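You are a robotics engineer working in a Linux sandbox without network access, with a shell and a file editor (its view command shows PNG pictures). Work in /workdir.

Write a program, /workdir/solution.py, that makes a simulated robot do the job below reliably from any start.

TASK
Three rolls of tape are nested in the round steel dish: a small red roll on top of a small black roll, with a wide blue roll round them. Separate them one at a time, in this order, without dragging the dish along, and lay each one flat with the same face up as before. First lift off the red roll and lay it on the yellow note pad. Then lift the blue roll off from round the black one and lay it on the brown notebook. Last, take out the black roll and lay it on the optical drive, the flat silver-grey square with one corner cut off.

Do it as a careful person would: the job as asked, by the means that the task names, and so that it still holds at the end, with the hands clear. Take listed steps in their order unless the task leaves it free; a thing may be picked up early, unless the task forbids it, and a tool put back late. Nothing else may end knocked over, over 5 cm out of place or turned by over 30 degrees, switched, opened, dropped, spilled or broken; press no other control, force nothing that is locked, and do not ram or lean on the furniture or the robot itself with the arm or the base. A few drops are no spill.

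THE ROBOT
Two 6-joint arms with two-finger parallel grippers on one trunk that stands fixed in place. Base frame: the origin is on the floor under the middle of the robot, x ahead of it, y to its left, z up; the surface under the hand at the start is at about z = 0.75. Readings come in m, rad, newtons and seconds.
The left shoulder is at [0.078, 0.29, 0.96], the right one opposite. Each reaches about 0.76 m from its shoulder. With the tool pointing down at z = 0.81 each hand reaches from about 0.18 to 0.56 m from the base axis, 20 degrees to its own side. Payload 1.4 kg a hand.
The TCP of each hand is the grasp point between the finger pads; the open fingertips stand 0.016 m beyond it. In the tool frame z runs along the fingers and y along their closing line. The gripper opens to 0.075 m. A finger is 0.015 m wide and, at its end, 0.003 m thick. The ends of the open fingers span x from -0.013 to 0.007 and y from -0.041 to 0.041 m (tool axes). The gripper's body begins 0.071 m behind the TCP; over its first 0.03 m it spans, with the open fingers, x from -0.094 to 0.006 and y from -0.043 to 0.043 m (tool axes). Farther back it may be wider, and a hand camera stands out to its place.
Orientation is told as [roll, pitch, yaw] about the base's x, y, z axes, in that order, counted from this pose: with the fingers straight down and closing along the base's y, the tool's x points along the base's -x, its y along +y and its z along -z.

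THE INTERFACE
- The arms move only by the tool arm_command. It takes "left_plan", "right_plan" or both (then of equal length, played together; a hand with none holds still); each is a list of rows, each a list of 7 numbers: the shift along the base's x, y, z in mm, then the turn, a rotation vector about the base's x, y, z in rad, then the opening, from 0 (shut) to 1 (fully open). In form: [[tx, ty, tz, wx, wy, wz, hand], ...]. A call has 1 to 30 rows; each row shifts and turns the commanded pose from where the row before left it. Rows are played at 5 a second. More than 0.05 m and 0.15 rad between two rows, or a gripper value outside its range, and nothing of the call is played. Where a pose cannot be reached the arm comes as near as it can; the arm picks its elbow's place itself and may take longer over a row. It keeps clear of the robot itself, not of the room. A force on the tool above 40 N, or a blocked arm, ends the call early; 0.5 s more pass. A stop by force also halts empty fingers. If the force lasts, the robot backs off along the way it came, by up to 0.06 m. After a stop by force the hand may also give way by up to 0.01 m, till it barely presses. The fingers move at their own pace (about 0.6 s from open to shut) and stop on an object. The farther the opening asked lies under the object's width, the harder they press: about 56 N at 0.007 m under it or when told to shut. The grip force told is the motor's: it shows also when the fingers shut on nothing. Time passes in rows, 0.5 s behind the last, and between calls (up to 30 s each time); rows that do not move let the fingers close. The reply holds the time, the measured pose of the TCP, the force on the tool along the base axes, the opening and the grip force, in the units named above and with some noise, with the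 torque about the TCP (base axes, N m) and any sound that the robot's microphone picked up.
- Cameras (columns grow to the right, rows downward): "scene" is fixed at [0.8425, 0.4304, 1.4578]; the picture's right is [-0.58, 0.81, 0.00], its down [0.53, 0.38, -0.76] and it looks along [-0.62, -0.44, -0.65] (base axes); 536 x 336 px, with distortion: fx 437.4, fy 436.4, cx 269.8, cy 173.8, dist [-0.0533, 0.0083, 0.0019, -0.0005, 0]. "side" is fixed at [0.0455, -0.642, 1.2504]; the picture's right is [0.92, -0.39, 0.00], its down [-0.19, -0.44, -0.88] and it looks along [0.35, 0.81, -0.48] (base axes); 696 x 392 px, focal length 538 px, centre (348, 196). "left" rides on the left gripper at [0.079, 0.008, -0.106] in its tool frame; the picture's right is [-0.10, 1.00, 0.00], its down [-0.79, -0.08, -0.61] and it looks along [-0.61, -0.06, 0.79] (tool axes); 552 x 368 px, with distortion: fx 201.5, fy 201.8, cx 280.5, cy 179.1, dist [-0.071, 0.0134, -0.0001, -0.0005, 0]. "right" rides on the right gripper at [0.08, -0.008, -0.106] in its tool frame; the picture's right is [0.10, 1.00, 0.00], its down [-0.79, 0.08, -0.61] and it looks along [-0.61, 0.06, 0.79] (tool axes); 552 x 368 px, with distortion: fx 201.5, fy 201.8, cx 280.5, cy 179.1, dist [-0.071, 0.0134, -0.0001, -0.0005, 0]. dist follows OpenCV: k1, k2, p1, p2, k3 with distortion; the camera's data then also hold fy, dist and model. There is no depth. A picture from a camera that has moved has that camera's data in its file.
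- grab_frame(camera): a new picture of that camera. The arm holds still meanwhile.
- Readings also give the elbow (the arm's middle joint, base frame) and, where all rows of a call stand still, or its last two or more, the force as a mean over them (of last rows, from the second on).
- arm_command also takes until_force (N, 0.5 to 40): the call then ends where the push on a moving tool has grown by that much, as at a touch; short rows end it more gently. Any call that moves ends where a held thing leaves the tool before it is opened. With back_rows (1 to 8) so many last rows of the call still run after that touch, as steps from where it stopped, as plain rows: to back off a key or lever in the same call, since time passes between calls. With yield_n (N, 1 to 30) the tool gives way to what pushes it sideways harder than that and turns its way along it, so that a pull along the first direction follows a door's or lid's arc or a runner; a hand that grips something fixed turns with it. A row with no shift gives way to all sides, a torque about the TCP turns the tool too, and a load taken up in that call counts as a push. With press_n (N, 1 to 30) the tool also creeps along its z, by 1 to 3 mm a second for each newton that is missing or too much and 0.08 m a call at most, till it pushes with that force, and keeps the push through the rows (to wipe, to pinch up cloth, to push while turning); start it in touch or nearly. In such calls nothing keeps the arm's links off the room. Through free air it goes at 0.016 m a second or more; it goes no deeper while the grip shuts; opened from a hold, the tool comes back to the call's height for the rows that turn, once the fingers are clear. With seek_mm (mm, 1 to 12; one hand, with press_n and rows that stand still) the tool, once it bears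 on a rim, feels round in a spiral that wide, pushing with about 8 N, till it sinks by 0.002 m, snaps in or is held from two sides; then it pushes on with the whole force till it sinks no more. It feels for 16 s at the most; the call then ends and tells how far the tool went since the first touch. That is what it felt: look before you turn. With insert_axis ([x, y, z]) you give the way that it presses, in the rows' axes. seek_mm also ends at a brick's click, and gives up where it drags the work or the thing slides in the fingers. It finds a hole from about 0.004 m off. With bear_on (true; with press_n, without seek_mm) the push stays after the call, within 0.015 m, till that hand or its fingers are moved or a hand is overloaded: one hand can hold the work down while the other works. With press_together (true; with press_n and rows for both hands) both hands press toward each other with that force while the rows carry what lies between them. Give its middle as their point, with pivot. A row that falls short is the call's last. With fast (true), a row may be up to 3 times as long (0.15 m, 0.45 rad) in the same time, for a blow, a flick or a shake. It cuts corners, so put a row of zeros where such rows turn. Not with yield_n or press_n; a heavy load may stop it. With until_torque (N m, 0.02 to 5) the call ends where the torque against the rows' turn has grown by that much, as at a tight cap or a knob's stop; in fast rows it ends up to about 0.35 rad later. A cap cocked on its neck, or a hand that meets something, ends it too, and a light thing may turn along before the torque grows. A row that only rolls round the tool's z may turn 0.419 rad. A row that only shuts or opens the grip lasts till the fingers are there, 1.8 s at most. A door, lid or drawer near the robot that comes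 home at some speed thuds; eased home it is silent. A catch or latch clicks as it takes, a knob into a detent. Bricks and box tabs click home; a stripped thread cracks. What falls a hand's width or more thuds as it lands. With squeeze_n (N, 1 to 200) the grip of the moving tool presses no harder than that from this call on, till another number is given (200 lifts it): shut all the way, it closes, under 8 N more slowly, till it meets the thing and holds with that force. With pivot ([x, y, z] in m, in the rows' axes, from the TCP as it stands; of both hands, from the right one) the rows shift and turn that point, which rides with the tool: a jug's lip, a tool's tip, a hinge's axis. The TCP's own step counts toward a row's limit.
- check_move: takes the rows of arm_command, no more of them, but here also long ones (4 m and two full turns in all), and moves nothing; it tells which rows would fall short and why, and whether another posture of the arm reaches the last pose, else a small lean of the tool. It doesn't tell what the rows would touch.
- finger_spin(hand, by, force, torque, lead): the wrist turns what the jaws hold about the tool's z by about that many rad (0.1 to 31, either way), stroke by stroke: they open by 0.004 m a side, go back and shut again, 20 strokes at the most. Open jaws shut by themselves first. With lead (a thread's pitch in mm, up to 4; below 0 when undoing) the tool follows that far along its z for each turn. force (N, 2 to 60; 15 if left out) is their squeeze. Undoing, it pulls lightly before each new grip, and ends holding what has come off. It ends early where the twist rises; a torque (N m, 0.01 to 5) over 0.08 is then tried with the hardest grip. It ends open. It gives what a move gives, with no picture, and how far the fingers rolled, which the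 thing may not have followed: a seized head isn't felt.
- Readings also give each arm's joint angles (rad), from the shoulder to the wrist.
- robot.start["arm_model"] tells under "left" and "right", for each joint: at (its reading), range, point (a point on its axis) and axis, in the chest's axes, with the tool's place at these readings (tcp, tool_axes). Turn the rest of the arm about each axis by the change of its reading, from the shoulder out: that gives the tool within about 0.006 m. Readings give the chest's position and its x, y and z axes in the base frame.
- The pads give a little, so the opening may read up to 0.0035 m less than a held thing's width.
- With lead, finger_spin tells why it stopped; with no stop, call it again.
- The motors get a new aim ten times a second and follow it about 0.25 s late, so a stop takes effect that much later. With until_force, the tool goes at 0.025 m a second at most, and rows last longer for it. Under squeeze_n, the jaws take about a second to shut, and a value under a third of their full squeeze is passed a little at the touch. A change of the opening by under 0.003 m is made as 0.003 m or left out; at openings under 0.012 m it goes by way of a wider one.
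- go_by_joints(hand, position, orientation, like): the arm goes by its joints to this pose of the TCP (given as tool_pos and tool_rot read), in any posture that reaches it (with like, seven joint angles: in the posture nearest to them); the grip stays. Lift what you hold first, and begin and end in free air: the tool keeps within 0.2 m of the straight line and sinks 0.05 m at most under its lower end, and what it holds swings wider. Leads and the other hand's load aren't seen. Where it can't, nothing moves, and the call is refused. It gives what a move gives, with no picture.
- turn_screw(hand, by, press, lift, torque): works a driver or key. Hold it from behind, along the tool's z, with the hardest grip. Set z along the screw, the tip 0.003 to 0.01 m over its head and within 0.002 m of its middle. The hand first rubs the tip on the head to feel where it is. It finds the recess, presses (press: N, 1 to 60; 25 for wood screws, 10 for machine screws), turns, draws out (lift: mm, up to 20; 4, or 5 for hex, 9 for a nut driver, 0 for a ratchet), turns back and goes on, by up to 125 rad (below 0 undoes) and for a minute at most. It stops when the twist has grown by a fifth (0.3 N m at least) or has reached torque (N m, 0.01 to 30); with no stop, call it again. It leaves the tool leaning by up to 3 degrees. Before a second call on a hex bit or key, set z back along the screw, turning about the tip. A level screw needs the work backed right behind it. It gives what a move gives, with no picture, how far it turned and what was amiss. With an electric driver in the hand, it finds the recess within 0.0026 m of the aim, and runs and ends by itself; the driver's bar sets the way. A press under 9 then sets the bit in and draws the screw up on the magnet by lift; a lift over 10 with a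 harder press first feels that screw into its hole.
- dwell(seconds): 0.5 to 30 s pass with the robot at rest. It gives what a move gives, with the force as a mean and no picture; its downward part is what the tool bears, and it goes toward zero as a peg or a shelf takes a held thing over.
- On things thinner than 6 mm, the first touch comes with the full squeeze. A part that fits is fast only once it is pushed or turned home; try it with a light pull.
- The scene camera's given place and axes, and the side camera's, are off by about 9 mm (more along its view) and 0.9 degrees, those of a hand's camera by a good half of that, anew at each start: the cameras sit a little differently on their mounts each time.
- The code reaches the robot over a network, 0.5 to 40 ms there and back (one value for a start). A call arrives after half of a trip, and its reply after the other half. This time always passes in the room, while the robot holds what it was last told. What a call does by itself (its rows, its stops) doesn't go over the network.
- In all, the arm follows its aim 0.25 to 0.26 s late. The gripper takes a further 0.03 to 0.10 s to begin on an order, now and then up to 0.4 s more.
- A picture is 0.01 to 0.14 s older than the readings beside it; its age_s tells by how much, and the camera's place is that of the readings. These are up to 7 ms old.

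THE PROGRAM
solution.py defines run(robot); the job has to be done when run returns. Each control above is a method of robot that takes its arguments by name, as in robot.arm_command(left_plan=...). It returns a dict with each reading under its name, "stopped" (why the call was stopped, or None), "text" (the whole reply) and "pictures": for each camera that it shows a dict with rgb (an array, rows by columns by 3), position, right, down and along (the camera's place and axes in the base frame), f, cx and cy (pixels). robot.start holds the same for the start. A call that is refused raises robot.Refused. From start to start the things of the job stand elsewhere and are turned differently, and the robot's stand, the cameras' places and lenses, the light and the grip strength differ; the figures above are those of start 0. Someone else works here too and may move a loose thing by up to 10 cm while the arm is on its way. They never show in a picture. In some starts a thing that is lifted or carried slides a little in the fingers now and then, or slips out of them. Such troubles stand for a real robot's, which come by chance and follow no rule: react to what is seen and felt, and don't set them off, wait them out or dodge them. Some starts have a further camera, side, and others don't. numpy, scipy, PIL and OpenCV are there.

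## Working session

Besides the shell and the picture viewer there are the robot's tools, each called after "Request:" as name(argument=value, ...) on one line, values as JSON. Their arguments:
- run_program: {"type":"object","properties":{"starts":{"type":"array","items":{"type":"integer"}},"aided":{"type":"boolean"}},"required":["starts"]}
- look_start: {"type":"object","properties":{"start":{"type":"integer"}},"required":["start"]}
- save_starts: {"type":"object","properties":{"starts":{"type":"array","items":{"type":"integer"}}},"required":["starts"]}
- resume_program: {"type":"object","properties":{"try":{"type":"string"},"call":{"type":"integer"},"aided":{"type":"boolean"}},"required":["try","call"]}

Start 0 reads:
clock: 0.0
left_tool_pos: [0.2996, 0.1462, 0.974]
left_tool_rot: [-0.005, 0.002, 0.0]
left_force: [0.5, -0.4, 0.2]
left_ft_torque: [-0.02, -0.03, -0.01]
left_width: 0.075
left_gripper_force: 0.0
left_joint angles: [0.494, 0.192, 0.0, 1.637, 1.311, 1.566, 0.494]
left_elbow: [0.122, 0.267, 1.219]
right_tool_pos: [0.3086, -0.1234, 0.9486]
right_tool_rot: [0.007, 0.002, 0.005]
right_force: [0.2, -0.5, -0.4]
right_ft_torque: [0.02, 0.01, 0.05]
right_width: 0.075
right_gripper_force: 0.1
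right_joint angles: [0.541, 0.271, 0.0, 1.642, 1.227, 1.564, 0.536]
right_elbow: [0.1379, -0.253, 1.2139]
chest position: [-0.0002, -0.0, 0.96]
chest axes: [[1.0, -0.0002, 0.0], [0.0002, 1.0, 0.0], [0.0, 0.0, 1.0]]
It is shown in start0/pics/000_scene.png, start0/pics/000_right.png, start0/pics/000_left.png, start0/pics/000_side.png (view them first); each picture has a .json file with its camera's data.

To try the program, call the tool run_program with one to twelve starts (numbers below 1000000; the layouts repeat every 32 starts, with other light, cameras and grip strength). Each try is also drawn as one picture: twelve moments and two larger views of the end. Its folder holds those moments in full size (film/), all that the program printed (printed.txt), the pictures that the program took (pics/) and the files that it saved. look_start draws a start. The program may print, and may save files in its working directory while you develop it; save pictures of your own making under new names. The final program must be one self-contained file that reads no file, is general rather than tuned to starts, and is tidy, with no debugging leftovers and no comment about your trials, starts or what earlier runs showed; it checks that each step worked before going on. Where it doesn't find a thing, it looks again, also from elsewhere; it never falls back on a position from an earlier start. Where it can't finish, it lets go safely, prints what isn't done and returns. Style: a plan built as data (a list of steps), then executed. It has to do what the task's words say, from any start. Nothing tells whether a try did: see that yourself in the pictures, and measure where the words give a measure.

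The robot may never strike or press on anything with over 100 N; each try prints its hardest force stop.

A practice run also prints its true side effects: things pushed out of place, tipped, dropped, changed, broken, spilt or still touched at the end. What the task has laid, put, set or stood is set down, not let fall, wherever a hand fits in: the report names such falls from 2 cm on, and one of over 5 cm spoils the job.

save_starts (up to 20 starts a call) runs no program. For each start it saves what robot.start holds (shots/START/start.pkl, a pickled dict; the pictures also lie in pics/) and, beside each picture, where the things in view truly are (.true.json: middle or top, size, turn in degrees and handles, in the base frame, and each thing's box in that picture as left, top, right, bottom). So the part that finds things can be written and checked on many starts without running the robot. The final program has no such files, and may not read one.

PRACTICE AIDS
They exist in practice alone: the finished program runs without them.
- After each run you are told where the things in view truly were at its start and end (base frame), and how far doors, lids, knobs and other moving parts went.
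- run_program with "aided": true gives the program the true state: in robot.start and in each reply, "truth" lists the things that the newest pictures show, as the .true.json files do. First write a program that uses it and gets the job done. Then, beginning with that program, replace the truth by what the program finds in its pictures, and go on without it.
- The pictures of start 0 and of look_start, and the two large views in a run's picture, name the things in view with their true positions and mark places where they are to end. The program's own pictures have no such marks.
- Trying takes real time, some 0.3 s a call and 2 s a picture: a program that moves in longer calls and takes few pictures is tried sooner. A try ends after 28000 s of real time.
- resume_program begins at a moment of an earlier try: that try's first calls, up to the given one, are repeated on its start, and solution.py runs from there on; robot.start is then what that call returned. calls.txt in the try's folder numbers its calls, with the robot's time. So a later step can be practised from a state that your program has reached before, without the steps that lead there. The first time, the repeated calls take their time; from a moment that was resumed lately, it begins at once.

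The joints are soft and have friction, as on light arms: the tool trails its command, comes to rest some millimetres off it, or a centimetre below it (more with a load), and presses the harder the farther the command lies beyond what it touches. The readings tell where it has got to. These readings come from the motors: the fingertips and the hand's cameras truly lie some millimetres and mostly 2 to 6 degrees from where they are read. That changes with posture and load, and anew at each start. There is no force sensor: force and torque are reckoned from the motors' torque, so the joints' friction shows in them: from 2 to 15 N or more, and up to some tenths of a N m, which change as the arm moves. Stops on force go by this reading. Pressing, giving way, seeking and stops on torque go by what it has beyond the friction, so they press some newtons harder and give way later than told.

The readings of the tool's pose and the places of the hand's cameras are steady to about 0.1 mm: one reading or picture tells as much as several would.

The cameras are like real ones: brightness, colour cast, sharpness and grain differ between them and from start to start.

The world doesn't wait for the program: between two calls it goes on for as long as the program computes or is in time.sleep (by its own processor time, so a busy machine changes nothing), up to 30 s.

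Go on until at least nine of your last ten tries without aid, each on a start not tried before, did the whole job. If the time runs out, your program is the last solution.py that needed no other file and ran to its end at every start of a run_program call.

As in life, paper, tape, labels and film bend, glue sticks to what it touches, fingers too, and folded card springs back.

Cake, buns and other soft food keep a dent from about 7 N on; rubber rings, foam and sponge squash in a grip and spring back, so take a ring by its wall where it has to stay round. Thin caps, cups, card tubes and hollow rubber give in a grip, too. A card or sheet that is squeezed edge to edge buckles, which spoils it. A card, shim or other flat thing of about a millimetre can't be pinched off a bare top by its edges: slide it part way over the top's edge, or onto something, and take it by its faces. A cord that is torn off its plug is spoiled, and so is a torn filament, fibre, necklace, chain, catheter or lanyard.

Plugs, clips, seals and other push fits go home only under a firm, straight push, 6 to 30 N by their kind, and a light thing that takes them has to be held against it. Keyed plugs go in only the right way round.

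```bash
cd /workdir; ls -laR . | head -50; cat start0/pics/*.json; nproc; free -g; python3 -V; pip list 2>/dev/null
```

```text
.:
total 16
drwxr-xr-x  4 agent agent 4096 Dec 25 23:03 .
drwxr-xr-x 22 root  root  4096 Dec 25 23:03 ..
drwxr-xr-x  2 agent agent 4096 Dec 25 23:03 pics
drwxr-xr-x  3 agent agent 4096 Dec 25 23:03 start0

./pics:
total 8
drwxr-xr-x 2 agent agent 4096 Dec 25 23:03 .
drwxr-xr-x 4 agent agent 4096 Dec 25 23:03 ..

./start0:
total 12
drwxr-xr-x 3 agent agent 4096 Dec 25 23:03 .
drwxr-xr-x 4 agent agent 4096 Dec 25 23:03 ..
drwxr-xr-x 2 agent agent 4096 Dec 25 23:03 pics

./start0/pics:
total 1236
drwxr-xr-x 2 agent agent   4096 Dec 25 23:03 .
drwxr-xr-x 3 agent agent   4096 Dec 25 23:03 ..
-rw-r--r-- 1 agent agent    278 Jan  1  1970 000_left.json
-rw-r--r-- 1 agent agent 264479 Jan  1  1970 000_left.png
-rw-r--r-- 1 agent agent    277 Jan  1  1970 000_right.json
-rw-r--r-- 1 agent agent 247076 Jan  1  1970 000_right.png
-rw-r--r-- 1 agent agent    277 Jan  1  1970 000_scene.json
-rw-r--r-- 1 agent agent 309067 Jan  1  1970 000_scene.png
-rw-r--r-- 1 agent agent    198 Jan  1  1970 000_side.json
-rw-r--r-- 1 agent agent 410839 Jan  1  1970 000_side.png
{"position": [0.2201, 0.1545, 1.0811], "right": [0.0965, 0.9953, -0.0051], "down": [0.7889, -0.0734, 0.6101], "along": [0.6068, -0.063, -0.7923], "f": 201.5, "cx": 280.5, "cy": 179.1, "fy": 201.8, "dist": [-0.071, 0.0134, -0.0001, -0.0005, 0], "model": "radial", "age_s": 0.037}{"position": [0.2298, -0.1324, 1.0544], "right": [-0.1031, 0.9947, 0.0077], "down": [0.7878, 0.0769, 0.6111], "along": [0.6072, 0.069, -0.7916], "f": 201.5, "cx": 280.5, "cy": 179.1, "fy": 201.8, "dist": [-0.071, 0.0134, -0.0001, -0.0005, 0], "model": "radial", "age_s": 0.039}{"position": [0.8425, 0.4304, 1.4578], "right": [-0.5833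, 0.8122, 0.0], "down": [0.5303, 0.3808, -0.7575], "along": [-0.6152, -0.4419, -0.6529], "f": 437.4, "cx": 269.8, "cy": 173.8, "fy": 436.4, "dist": [-0.0533, 0.0083, 0.0019, -0.0005, 0], "model": "radial", "age_s": 0.095}{"position": [0.0455, -0.642, 1.2504], "right": [0.9192, -0.3938, 0.0], "down": [-0.1871, -0.4368, -0.8799], "along": [0.3465, 0.8088, -0.4752], "f": 538.5, "cx": 348.0, "cy": 196.0, "age_s": 0.072}2
               total        used        free      shared  buff/cache   available
Mem:               3           0           3           0           0           3
Swap:              0           0           0
Python 3.13.15
```

View /workdir/start0/pics/000_scene.png

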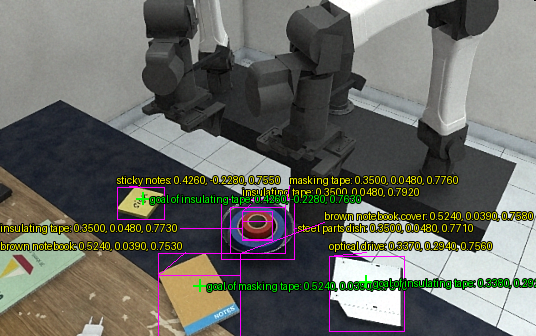

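View /workdir/start0/pics/000_right.png

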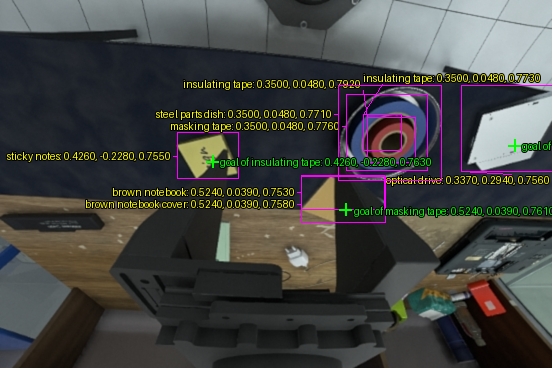

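View /workdir/start0/pics/000_left.png

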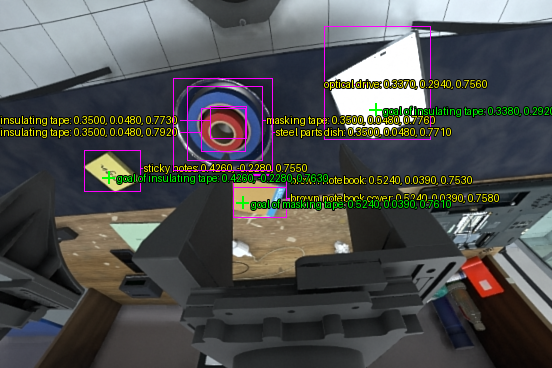

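View /workdir/start0/pics/000_side.png

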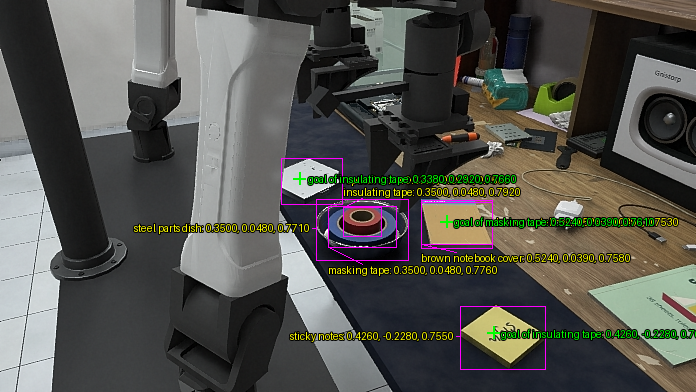

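Request:
save_starts(starts=[0,1,2,3,4,5,6,7,8,9,10,11,12,13,14,15,16,17,18,19])

```text
shots/0: start.pkl, pics/000_scene.true.json, pics/000_right.true.json, pics/000_left.true.json, pics/000_side.true.json
shots/1: start.pkl, pics/000_scene.true.json, pics/000_right.true.json, pics/000_left.true.json, pics/000_side.true.json
shots/2: start.pkl, pics/000_scene.true.json, pics/000_right.true.json, pics/000_left.true.json, pics/000_side.true.json
shots/3: start.pkl, pics/000_scene.true.json, pics/000_right.true.json, pics/000_left.true.json, pics/000_side.true.json
shots/4: start.pkl, pics/000_scene.true.json, pics/000_right.true.json, pics/000_left.true.json, pics/000_side.true.json
shots/5: start.pkl, pics/000_scene.true.json, pics/000_right.true.json, pics/000_left.true.json, pics/000_side.true.json
shots/6: start.pkl, pics/000_scene.true.json, pics/000_right.true.json, pics/000_left.true.json, pics/000_side.true.json
shots/7: start.pkl, pics/000_scene.true.json, pics/000_right.true.json, pics/000_left.true.json, pics/000_side.true.json
shots/8: start.pkl, pics/000_scene.true.json, pics/000_right.true.json, pics/000_left.true.json, pics/000_side.true.json
shots/9: start.pkl, pics/000_scene.true.json, pics/000_right.true.json, pics/000_left.true.json, pics/000_side.true.json
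shots/10: start.pkl, pics/000_scene.true.json, pics/000_right.true.json, pics/000_left.true.json, pics/000_side.true.json
shots/11: start.pkl, pics/000_scene.true.json, pics/000_right.true.json, pics/000_left.true.json, pics/000_side.true.json
shots/12: start.pkl, pics/000_scene.true.json, pics/000_right.true.json, pics/000_left.true.json, pics/000_side.true.json
shots/13: start.pkl, pics/000_scene.true.json, pics/000_right.true.json, pics/000_left.true.json, pics/000_side.true.json
shots/14: start.pkl, pics/000_scene.true.json, pics/000_right.true.json, pics/000_left.true.json, pics/000_side.true.json
shots/15: start.pkl, pics/000_scene.true.json, pics/000_right.true.json, pics/000_left.true.json, pics/000_side.true.json
shots/16: start.pkl, pics/000_scene.true.json, pics/000_right.true.json, pics/000_left.true.json, pics/000_side.true.json
shots/17: start.pkl, pics/000_scene.true.json, pics/000_right.true.json, pics/000_left.true.json, pics/000_side.true.json
shots/18: start.pkl, pics/000_scene.true.json, pics/000_right.true.json, pics/000_left.true.json, pics/000_side.true.json
shots/19: start.pkl, pics/000_scene.true.json, pics/000_right.true.json, pics/000_left.true.json, pics/000_side.true.json
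```

```bash
cd /workdir; ls -R shots/0; cat shots/0/pics/000_scene.true.json; echo; python3 -c "
import pickle
d=pickle.load(open('shots/0/start.pkl','rb'))
for k,v in d.items():
    if k=='pictures':
        for c,p in v.items():
            print(c,{a:(b.shape if a=='rgb' else b) for a,b in p.items()})
    else: print(k,repr(v))
"; python3 -c "
import numpy, scipy, cv2, PIL; print(numpy.__version__, scipy.__version__, cv2.__version__, PIL.__version__)
import importlib.metadata as m; print([d.name for d in m.distributions()])"
```

```text
shots/0:
pics
start.pkl

shots/0/pics:
000_left.json
000_left.png
000_left.true.json
000_right.json
000_right.png
000_right.true.json
000_scene.json
000_scene.png
000_scene.true.json
000_side.json
000_side.png
000_side.true.json
{"time_s": 0.0, "things": [{"name": "insulating tape", "centre": [0.35, 0.048, 0.792], "size": [0.062, 0.062, 0.019], "yaw": -90.0, "tilt": 0, "foot_top_z": [0.783, 0.802], "box": [242, 211, 272, 239]}, {"name": "sticky notes", "centre": [0.426, -0.228, 0.755], "size": [0.076, 0.076, 0.01], "yaw": -162.0, "tilt": 0, "foot_top_z": [0.75, 0.76], "box": [117, 187, 164, 219]}, {"name": "masking tape", "centre": [0.35, 0.048, 0.776], "size": [0.112, 0.112, 0.025], "yaw": -90.0, "tilt": 0, "foot_top_z": [0.764, 0.789], "box": [230, 207, 285, 253]}, {"name": "brown notebook", "centre": [0.524, 0.039, 0.753], "size": [0.1, 0.15, 0.007], "yaw": 156.0, "tilt": 0, "foot_top_z": [0.75, 0.757], "box": [158, 275, 240, 338]}, {"name": "insulating tape", "centre": [0.35, 0.048, 0.773], "size": [0.062, 0.062, 0.019], "yaw": -90.0, "tilt": 0, "foot_top_z": [0.764, 0.783], "box": [242, 221, 272, 240]}, {"name": "optical drive", "centre": [0.337, 0.294, 0.756], "size": [0.129, 0.13, 0.013], "yaw": -157.0, "tilt": 0, "foot_top_z":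 [0.75, 0.763], "box": [329, 256, 404, 331]}, {"name": "steel parts dish", "centre": [0.35, 0.048, 0.771], "size": [0.15, 0.146, 0.042], "yaw": -90.0, "tilt": 0, "foot_top_z": [0.75, 0.792], "box": [221, 199, 294, 259]}, {"name": "brown notebook cover", "centre": [0.524, 0.039, 0.758], "handles": [[0.478, 0.059, 0.758]], "moves": "turns", "axis": [0.4, 0.92, 0.0], "pivot": [0.57, 0.019, 0.757], "now": -0.0, "shut_open": [0.0, 180.0], "box": [158, 253, 240, 336]}]}
stopped None
text 'clock: 0.0\nleft_tool_pos: [0.2996, 0.1462, 0.974]\nleft_tool_rot: [-0.005, 0.002, 0.0]\nleft_force: [0.5, -0.4, 0.2]\nleft_ft_torque: [-0.02, -0.03, -0.01]\nleft_width: 0.075\nleft_gripper_force: 0.0\nleft_joint angles: [0.494, 0.192, 0.0, 1.637, 1.311, 1.566, 0.494]\nleft_elbow: [0.122, 0.267, 1.219]\nright_tool_pos: [0.3086, -0.1234, 0.9486]\nright_tool_rot: [0.007, 0.002, 0.005]\nright_force: [0.2, -0.5, -0.4]\nright_ft_torque: [0.02, 0.01, 0.05]\nright_width: 0.075\nright_gripper_force: 0.1\nright_joint angles: [0.541, 0.271, 0.0, 1.642, 1.227, 1.564, 0.536]\nright_elbow: [0.1379, -0.253, 1.2139]\nchest position: [-0.0002, -0.0, 0.96]\nchest axes: [[1.0, -0.0002, 0.0], [0.0002, 1.0, 0.0], [0.0, 0.0, 1.0]]'
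clock 0.0
left_tool_pos [0.2996, 0.1462, 0.974]
left_tool_rot [-0.005, 0.002, 0.0]
left_force [0.5, -0.4, 0.2]
left_ft_torque [-0.02, -0.03, -0.01]
left_width 0.075
left_gripper_force 0.0
left_joint angles [0.494, 0.192, 0.0, 1.637, 1.311, 1.566, 0.494]
left_elbow [0.122, 0.267, 1.219]
right_tool_pos [0.3086, -0.1234, 0.9486]
right_tool_rot [0.007, 0.002, 0.005]
right_force [0.2, -0.5, -0.4]
right_ft_torque [0.02, 0.01, 0.05]
right_width 0.075
right_gripper_force 0.1
right_joint angles [0.541, 0.271, 0.0, 1.642, 1.227, 1.564, 0.536]
right_elbow [0.1379, -0.253, 1.2139]
chest position [-0.0002, -0.0, 0.96]
chest axes [[1.0, -0.0002, 0.0], [0.0002, 1.0, 0.0], [0.0, 0.0, 1.0]]
scene {'position': array([0.8425, 0.4304, 1.4578]), 'right': array([-0.5833,  0.8122,  0.    ]), 'down': array([ 0.5303,  0.3808, -0.7575]), 'along': array([-0.6152, -0.4419, -0.6529]), 'f': 437.4, 'cx': 269.8, 'cy': 173.8, 'fy': 436.4, 'dist': array([-0.0533,  0.0083,  0.0019, -0.0005,  0.    ]), 'model': 'radial', 'age_s': 0.095, 'rgb': (336, 536, 3)}
right {'position': array([ 0.2298, -0.1324,  1.0544]), 'right': array([-0.1031,  0.9947,  0.0077]), 'down': array([0.7878, 0.0769, 0.6111]), 'along': array([ 0.6072,  0.069 , -0.7916]), 'f': 201.5, 'cx': 280.5, 'cy': 179.1, 'fy': 201.8, 'dist': array([-0.071 ,  0.0134, -0.0001, -0.0005,  0.    ]), 'model': 'radial', 'age_s': 0.039, 'rgb': (368, 552, 3)}
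left {'position': array([0.2201, 0.1545, 1.0811]), 'right': array([ 0.0965,  0.9953, -0.0051]), 'down': array([ 0.7889, -0.0734,  0.6101]), 'along': array([ 0.6068, -0.063 , -0.7923]), 'f': 201.5, 'cx': 280.5, 'cy': 179.1, 'fy': 201.8, 'dist': array([-0.071 ,  0.0134, -0.0001, -0.0005,  0.    ]), 'model': 'radial', 'age_s': 0.037, 'rgb': (368, 552, 3)}
side {'position': array([ 0.0455, -0.642 ,  1.2504]), 'right': array([ 0.9192, -0.3938,  0.    ]), 'down': array([-0.1871, -0.4368, -0.8799]), 'along': array([ 0.3465,  0.8088, -0.4752]), 'f': 538.5, 'cx': 348.0, 'cy': 196.0, 'age_s': 0.072, 'rgb': (392, 696, 3)}
arm_model {'left': {'at': [0.49393, 0.19234, 0.0, 1.63782, 1.31127, 1.56504, 0.49393], 'range': [[-2.58309, 3.01942], [-1.53589, 2.05949], [0.0, 0.0], [0.03491, 3.05433], [-1.53589, 1.53589], [0.03491, 3.10669], [-2.05949, 2.05949]], 'point': [[0.06, 0.3, -0.0409], [0.0776, 0.2905, 0.0], [0.0776, 0.2905, 0.0], [0.122, 0.2666, 0.2591], [0.3441, 0.147, 0.2543], [0.3789, 0.1283, 0.1803], [0.344, 0.1468, 0.145]], 'axis': [[0.0, 0.0, -1.0], [0.4742, 0.8804, 0.0], [0.0, 0.0, 0.0], [0.4742, 0.8804, 0.0], [0.4742, 0.8804, 0.0], [0.8804, -0.4742, 0.0002], [0.0025, 0.0051, 1.0]], 'slides': [False, False, False, False, False, False, False], 'tcp': [0.2997, 0.1462, 0.0141], 'tool_axes': [[-1.0, 0.0001, 0.0025], [0.0, 1.0, -0.0051], [-0.0025, -0.0051, -1.0]]}, 'right': {'at': [0.54035, 0.27035, 0.0, 1.64218, 1.22644, 1.56382, 0.53564], 'range': [[-2.58309, 3.01942], [-1.53589, 2.05949], [0.0, 0.0], [0.03491, 3.05433], [-1.53589, 1.53589], [0.03491, 3.10669], [-2.05949, 2.05949]], 'point': [[0.06, -0.3, -0.0409], [0.0771, -0.2897, 0.0], [0.0771, -0.2897, 0.0], [0.1376, -0.2534, 0.2544], [0.3528, -0.1243, 0.2289], [0.3868, -0.1039, 0.155], [0.3529, -0.124, 0.1196]], 'axis': [[0.0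, 0.0, 1.0], [-0.5145, 0.8575, 0.0], [0.0, 0.0, 0.0], [-0.5145, 0.8575, 0.0], [-0.5145, 0.8575, 0.0], [-0.8575, -0.5145, -0.0027], [-0.0013, 0.0074, -1.0]], 'slides': [False, False, False, False, False, False, False], 'tcp': [0.3087, -0.1232, -0.0114], 'tool_axes': [[-1.0, -0.0048, 0.0012], [-0.0048, 1.0, 0.0074], [-0.0013, 0.0074, -1.0]]}}
2.3.5 1.16.1 4.12.0 12.3.0
['opencv-python-headless', 'PyOpenGL', 'scipy', 'pillow', 'fsspec', 'numpy', 'absl-py', 'glfw', 'mujoco', 'etils', 'typing_extensions', 'importlib_resources', 'zipp']
```

Request:
save_starts(starts=[20,21,22,23,24,25,26,27,28,29,30,31,32,33,34,35,36,37,38,39])

```text
shots/20: start.pkl, pics/000_scene.true.json, pics/000_right.true.json, pics/000_left.true.json, pics/000_side.true.json
shots/21: start.pkl, pics/000_scene.true.json, pics/000_right.true.json, pics/000_left.true.json, pics/000_side.true.json
shots/22: start.pkl, pics/000_scene.true.json, pics/000_right.true.json, pics/000_left.true.json, pics/000_side.true.json
shots/23: start.pkl, pics/000_scene.true.json, pics/000_right.true.json, pics/000_left.true.json, pics/000_side.true.json
shots/24: start.pkl, pics/000_scene.true.json, pics/000_right.true.json, pics/000_left.true.json, pics/000_side.true.json
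shots/25: start.pkl, pics/000_scene.true.json, pics/000_right.true.json, pics/000_left.true.json, pics/000_side.true.json
shots/26: start.pkl, pics/000_scene.true.json, pics/000_right.true.json, pics/000_left.true.json, pics/000_side.true.json
shots/27: start.pkl, pics/000_scene.true.json, pics/000_right.true.json, pics/000_left.true.json, pics/000_side.true.json
shots/28: start.pkl, pics/000_scene.true.json, pics/000_right.true.json, pics/000_left.true.json, pics/000_side.true.json
shots/29: start.pkl, pics/000_scene.true.json, pics/000_right.true.json, pics/000_left.true.json, pics/000_side.true.json
shots/30: start.pkl, pics/000_scene.true.json, pics/000_right.true.json, pics/000_left.true.json, pics/000_side.true.json
shots/31: start.pkl, pics/000_scene.true.json, pics/000_right.true.json, pics/000_left.true.json, pics/000_side.true.json
shots/32: start.pkl, pics/000_scene.true.json, pics/000_right.true.json, pics/000_left.true.json, pics/000_side.true.json
shots/33: start.pkl, pics/000_scene.true.json, pics/000_right.true.json, pics/000_left.true.json, pics/000_side.true.json
shots/34: start.pkl, pics/000_scene.true.json, pics/000_right.true.json, pics/000_left.true.json, pics/000_side.true.json
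shots/35: start.pkl, pics/000_scene.true.json, pics/000_right.true.json, pics/000_left.true.json, pics/000_side.true.json
shots/36: start.pkl, pics/000_scene.true.json, pics/000_right.true.json, pics/000_left.true.json, pics/000_side.true.json
shots/37: start.pkl, pics/000_scene.true.json, pics/000_right.true.json, pics/000_left.true.json, pics/000_side.true.json
shots/38: start.pkl, pics/000_scene.true.json, pics/000_right.true.json, pics/000_left.true.json, pics/000_side.true.json
shots/39: start.pkl, pics/000_scene.true.json, pics/000_right.true.json, pics/000_left.true.json, pics/000_side.true.json
```

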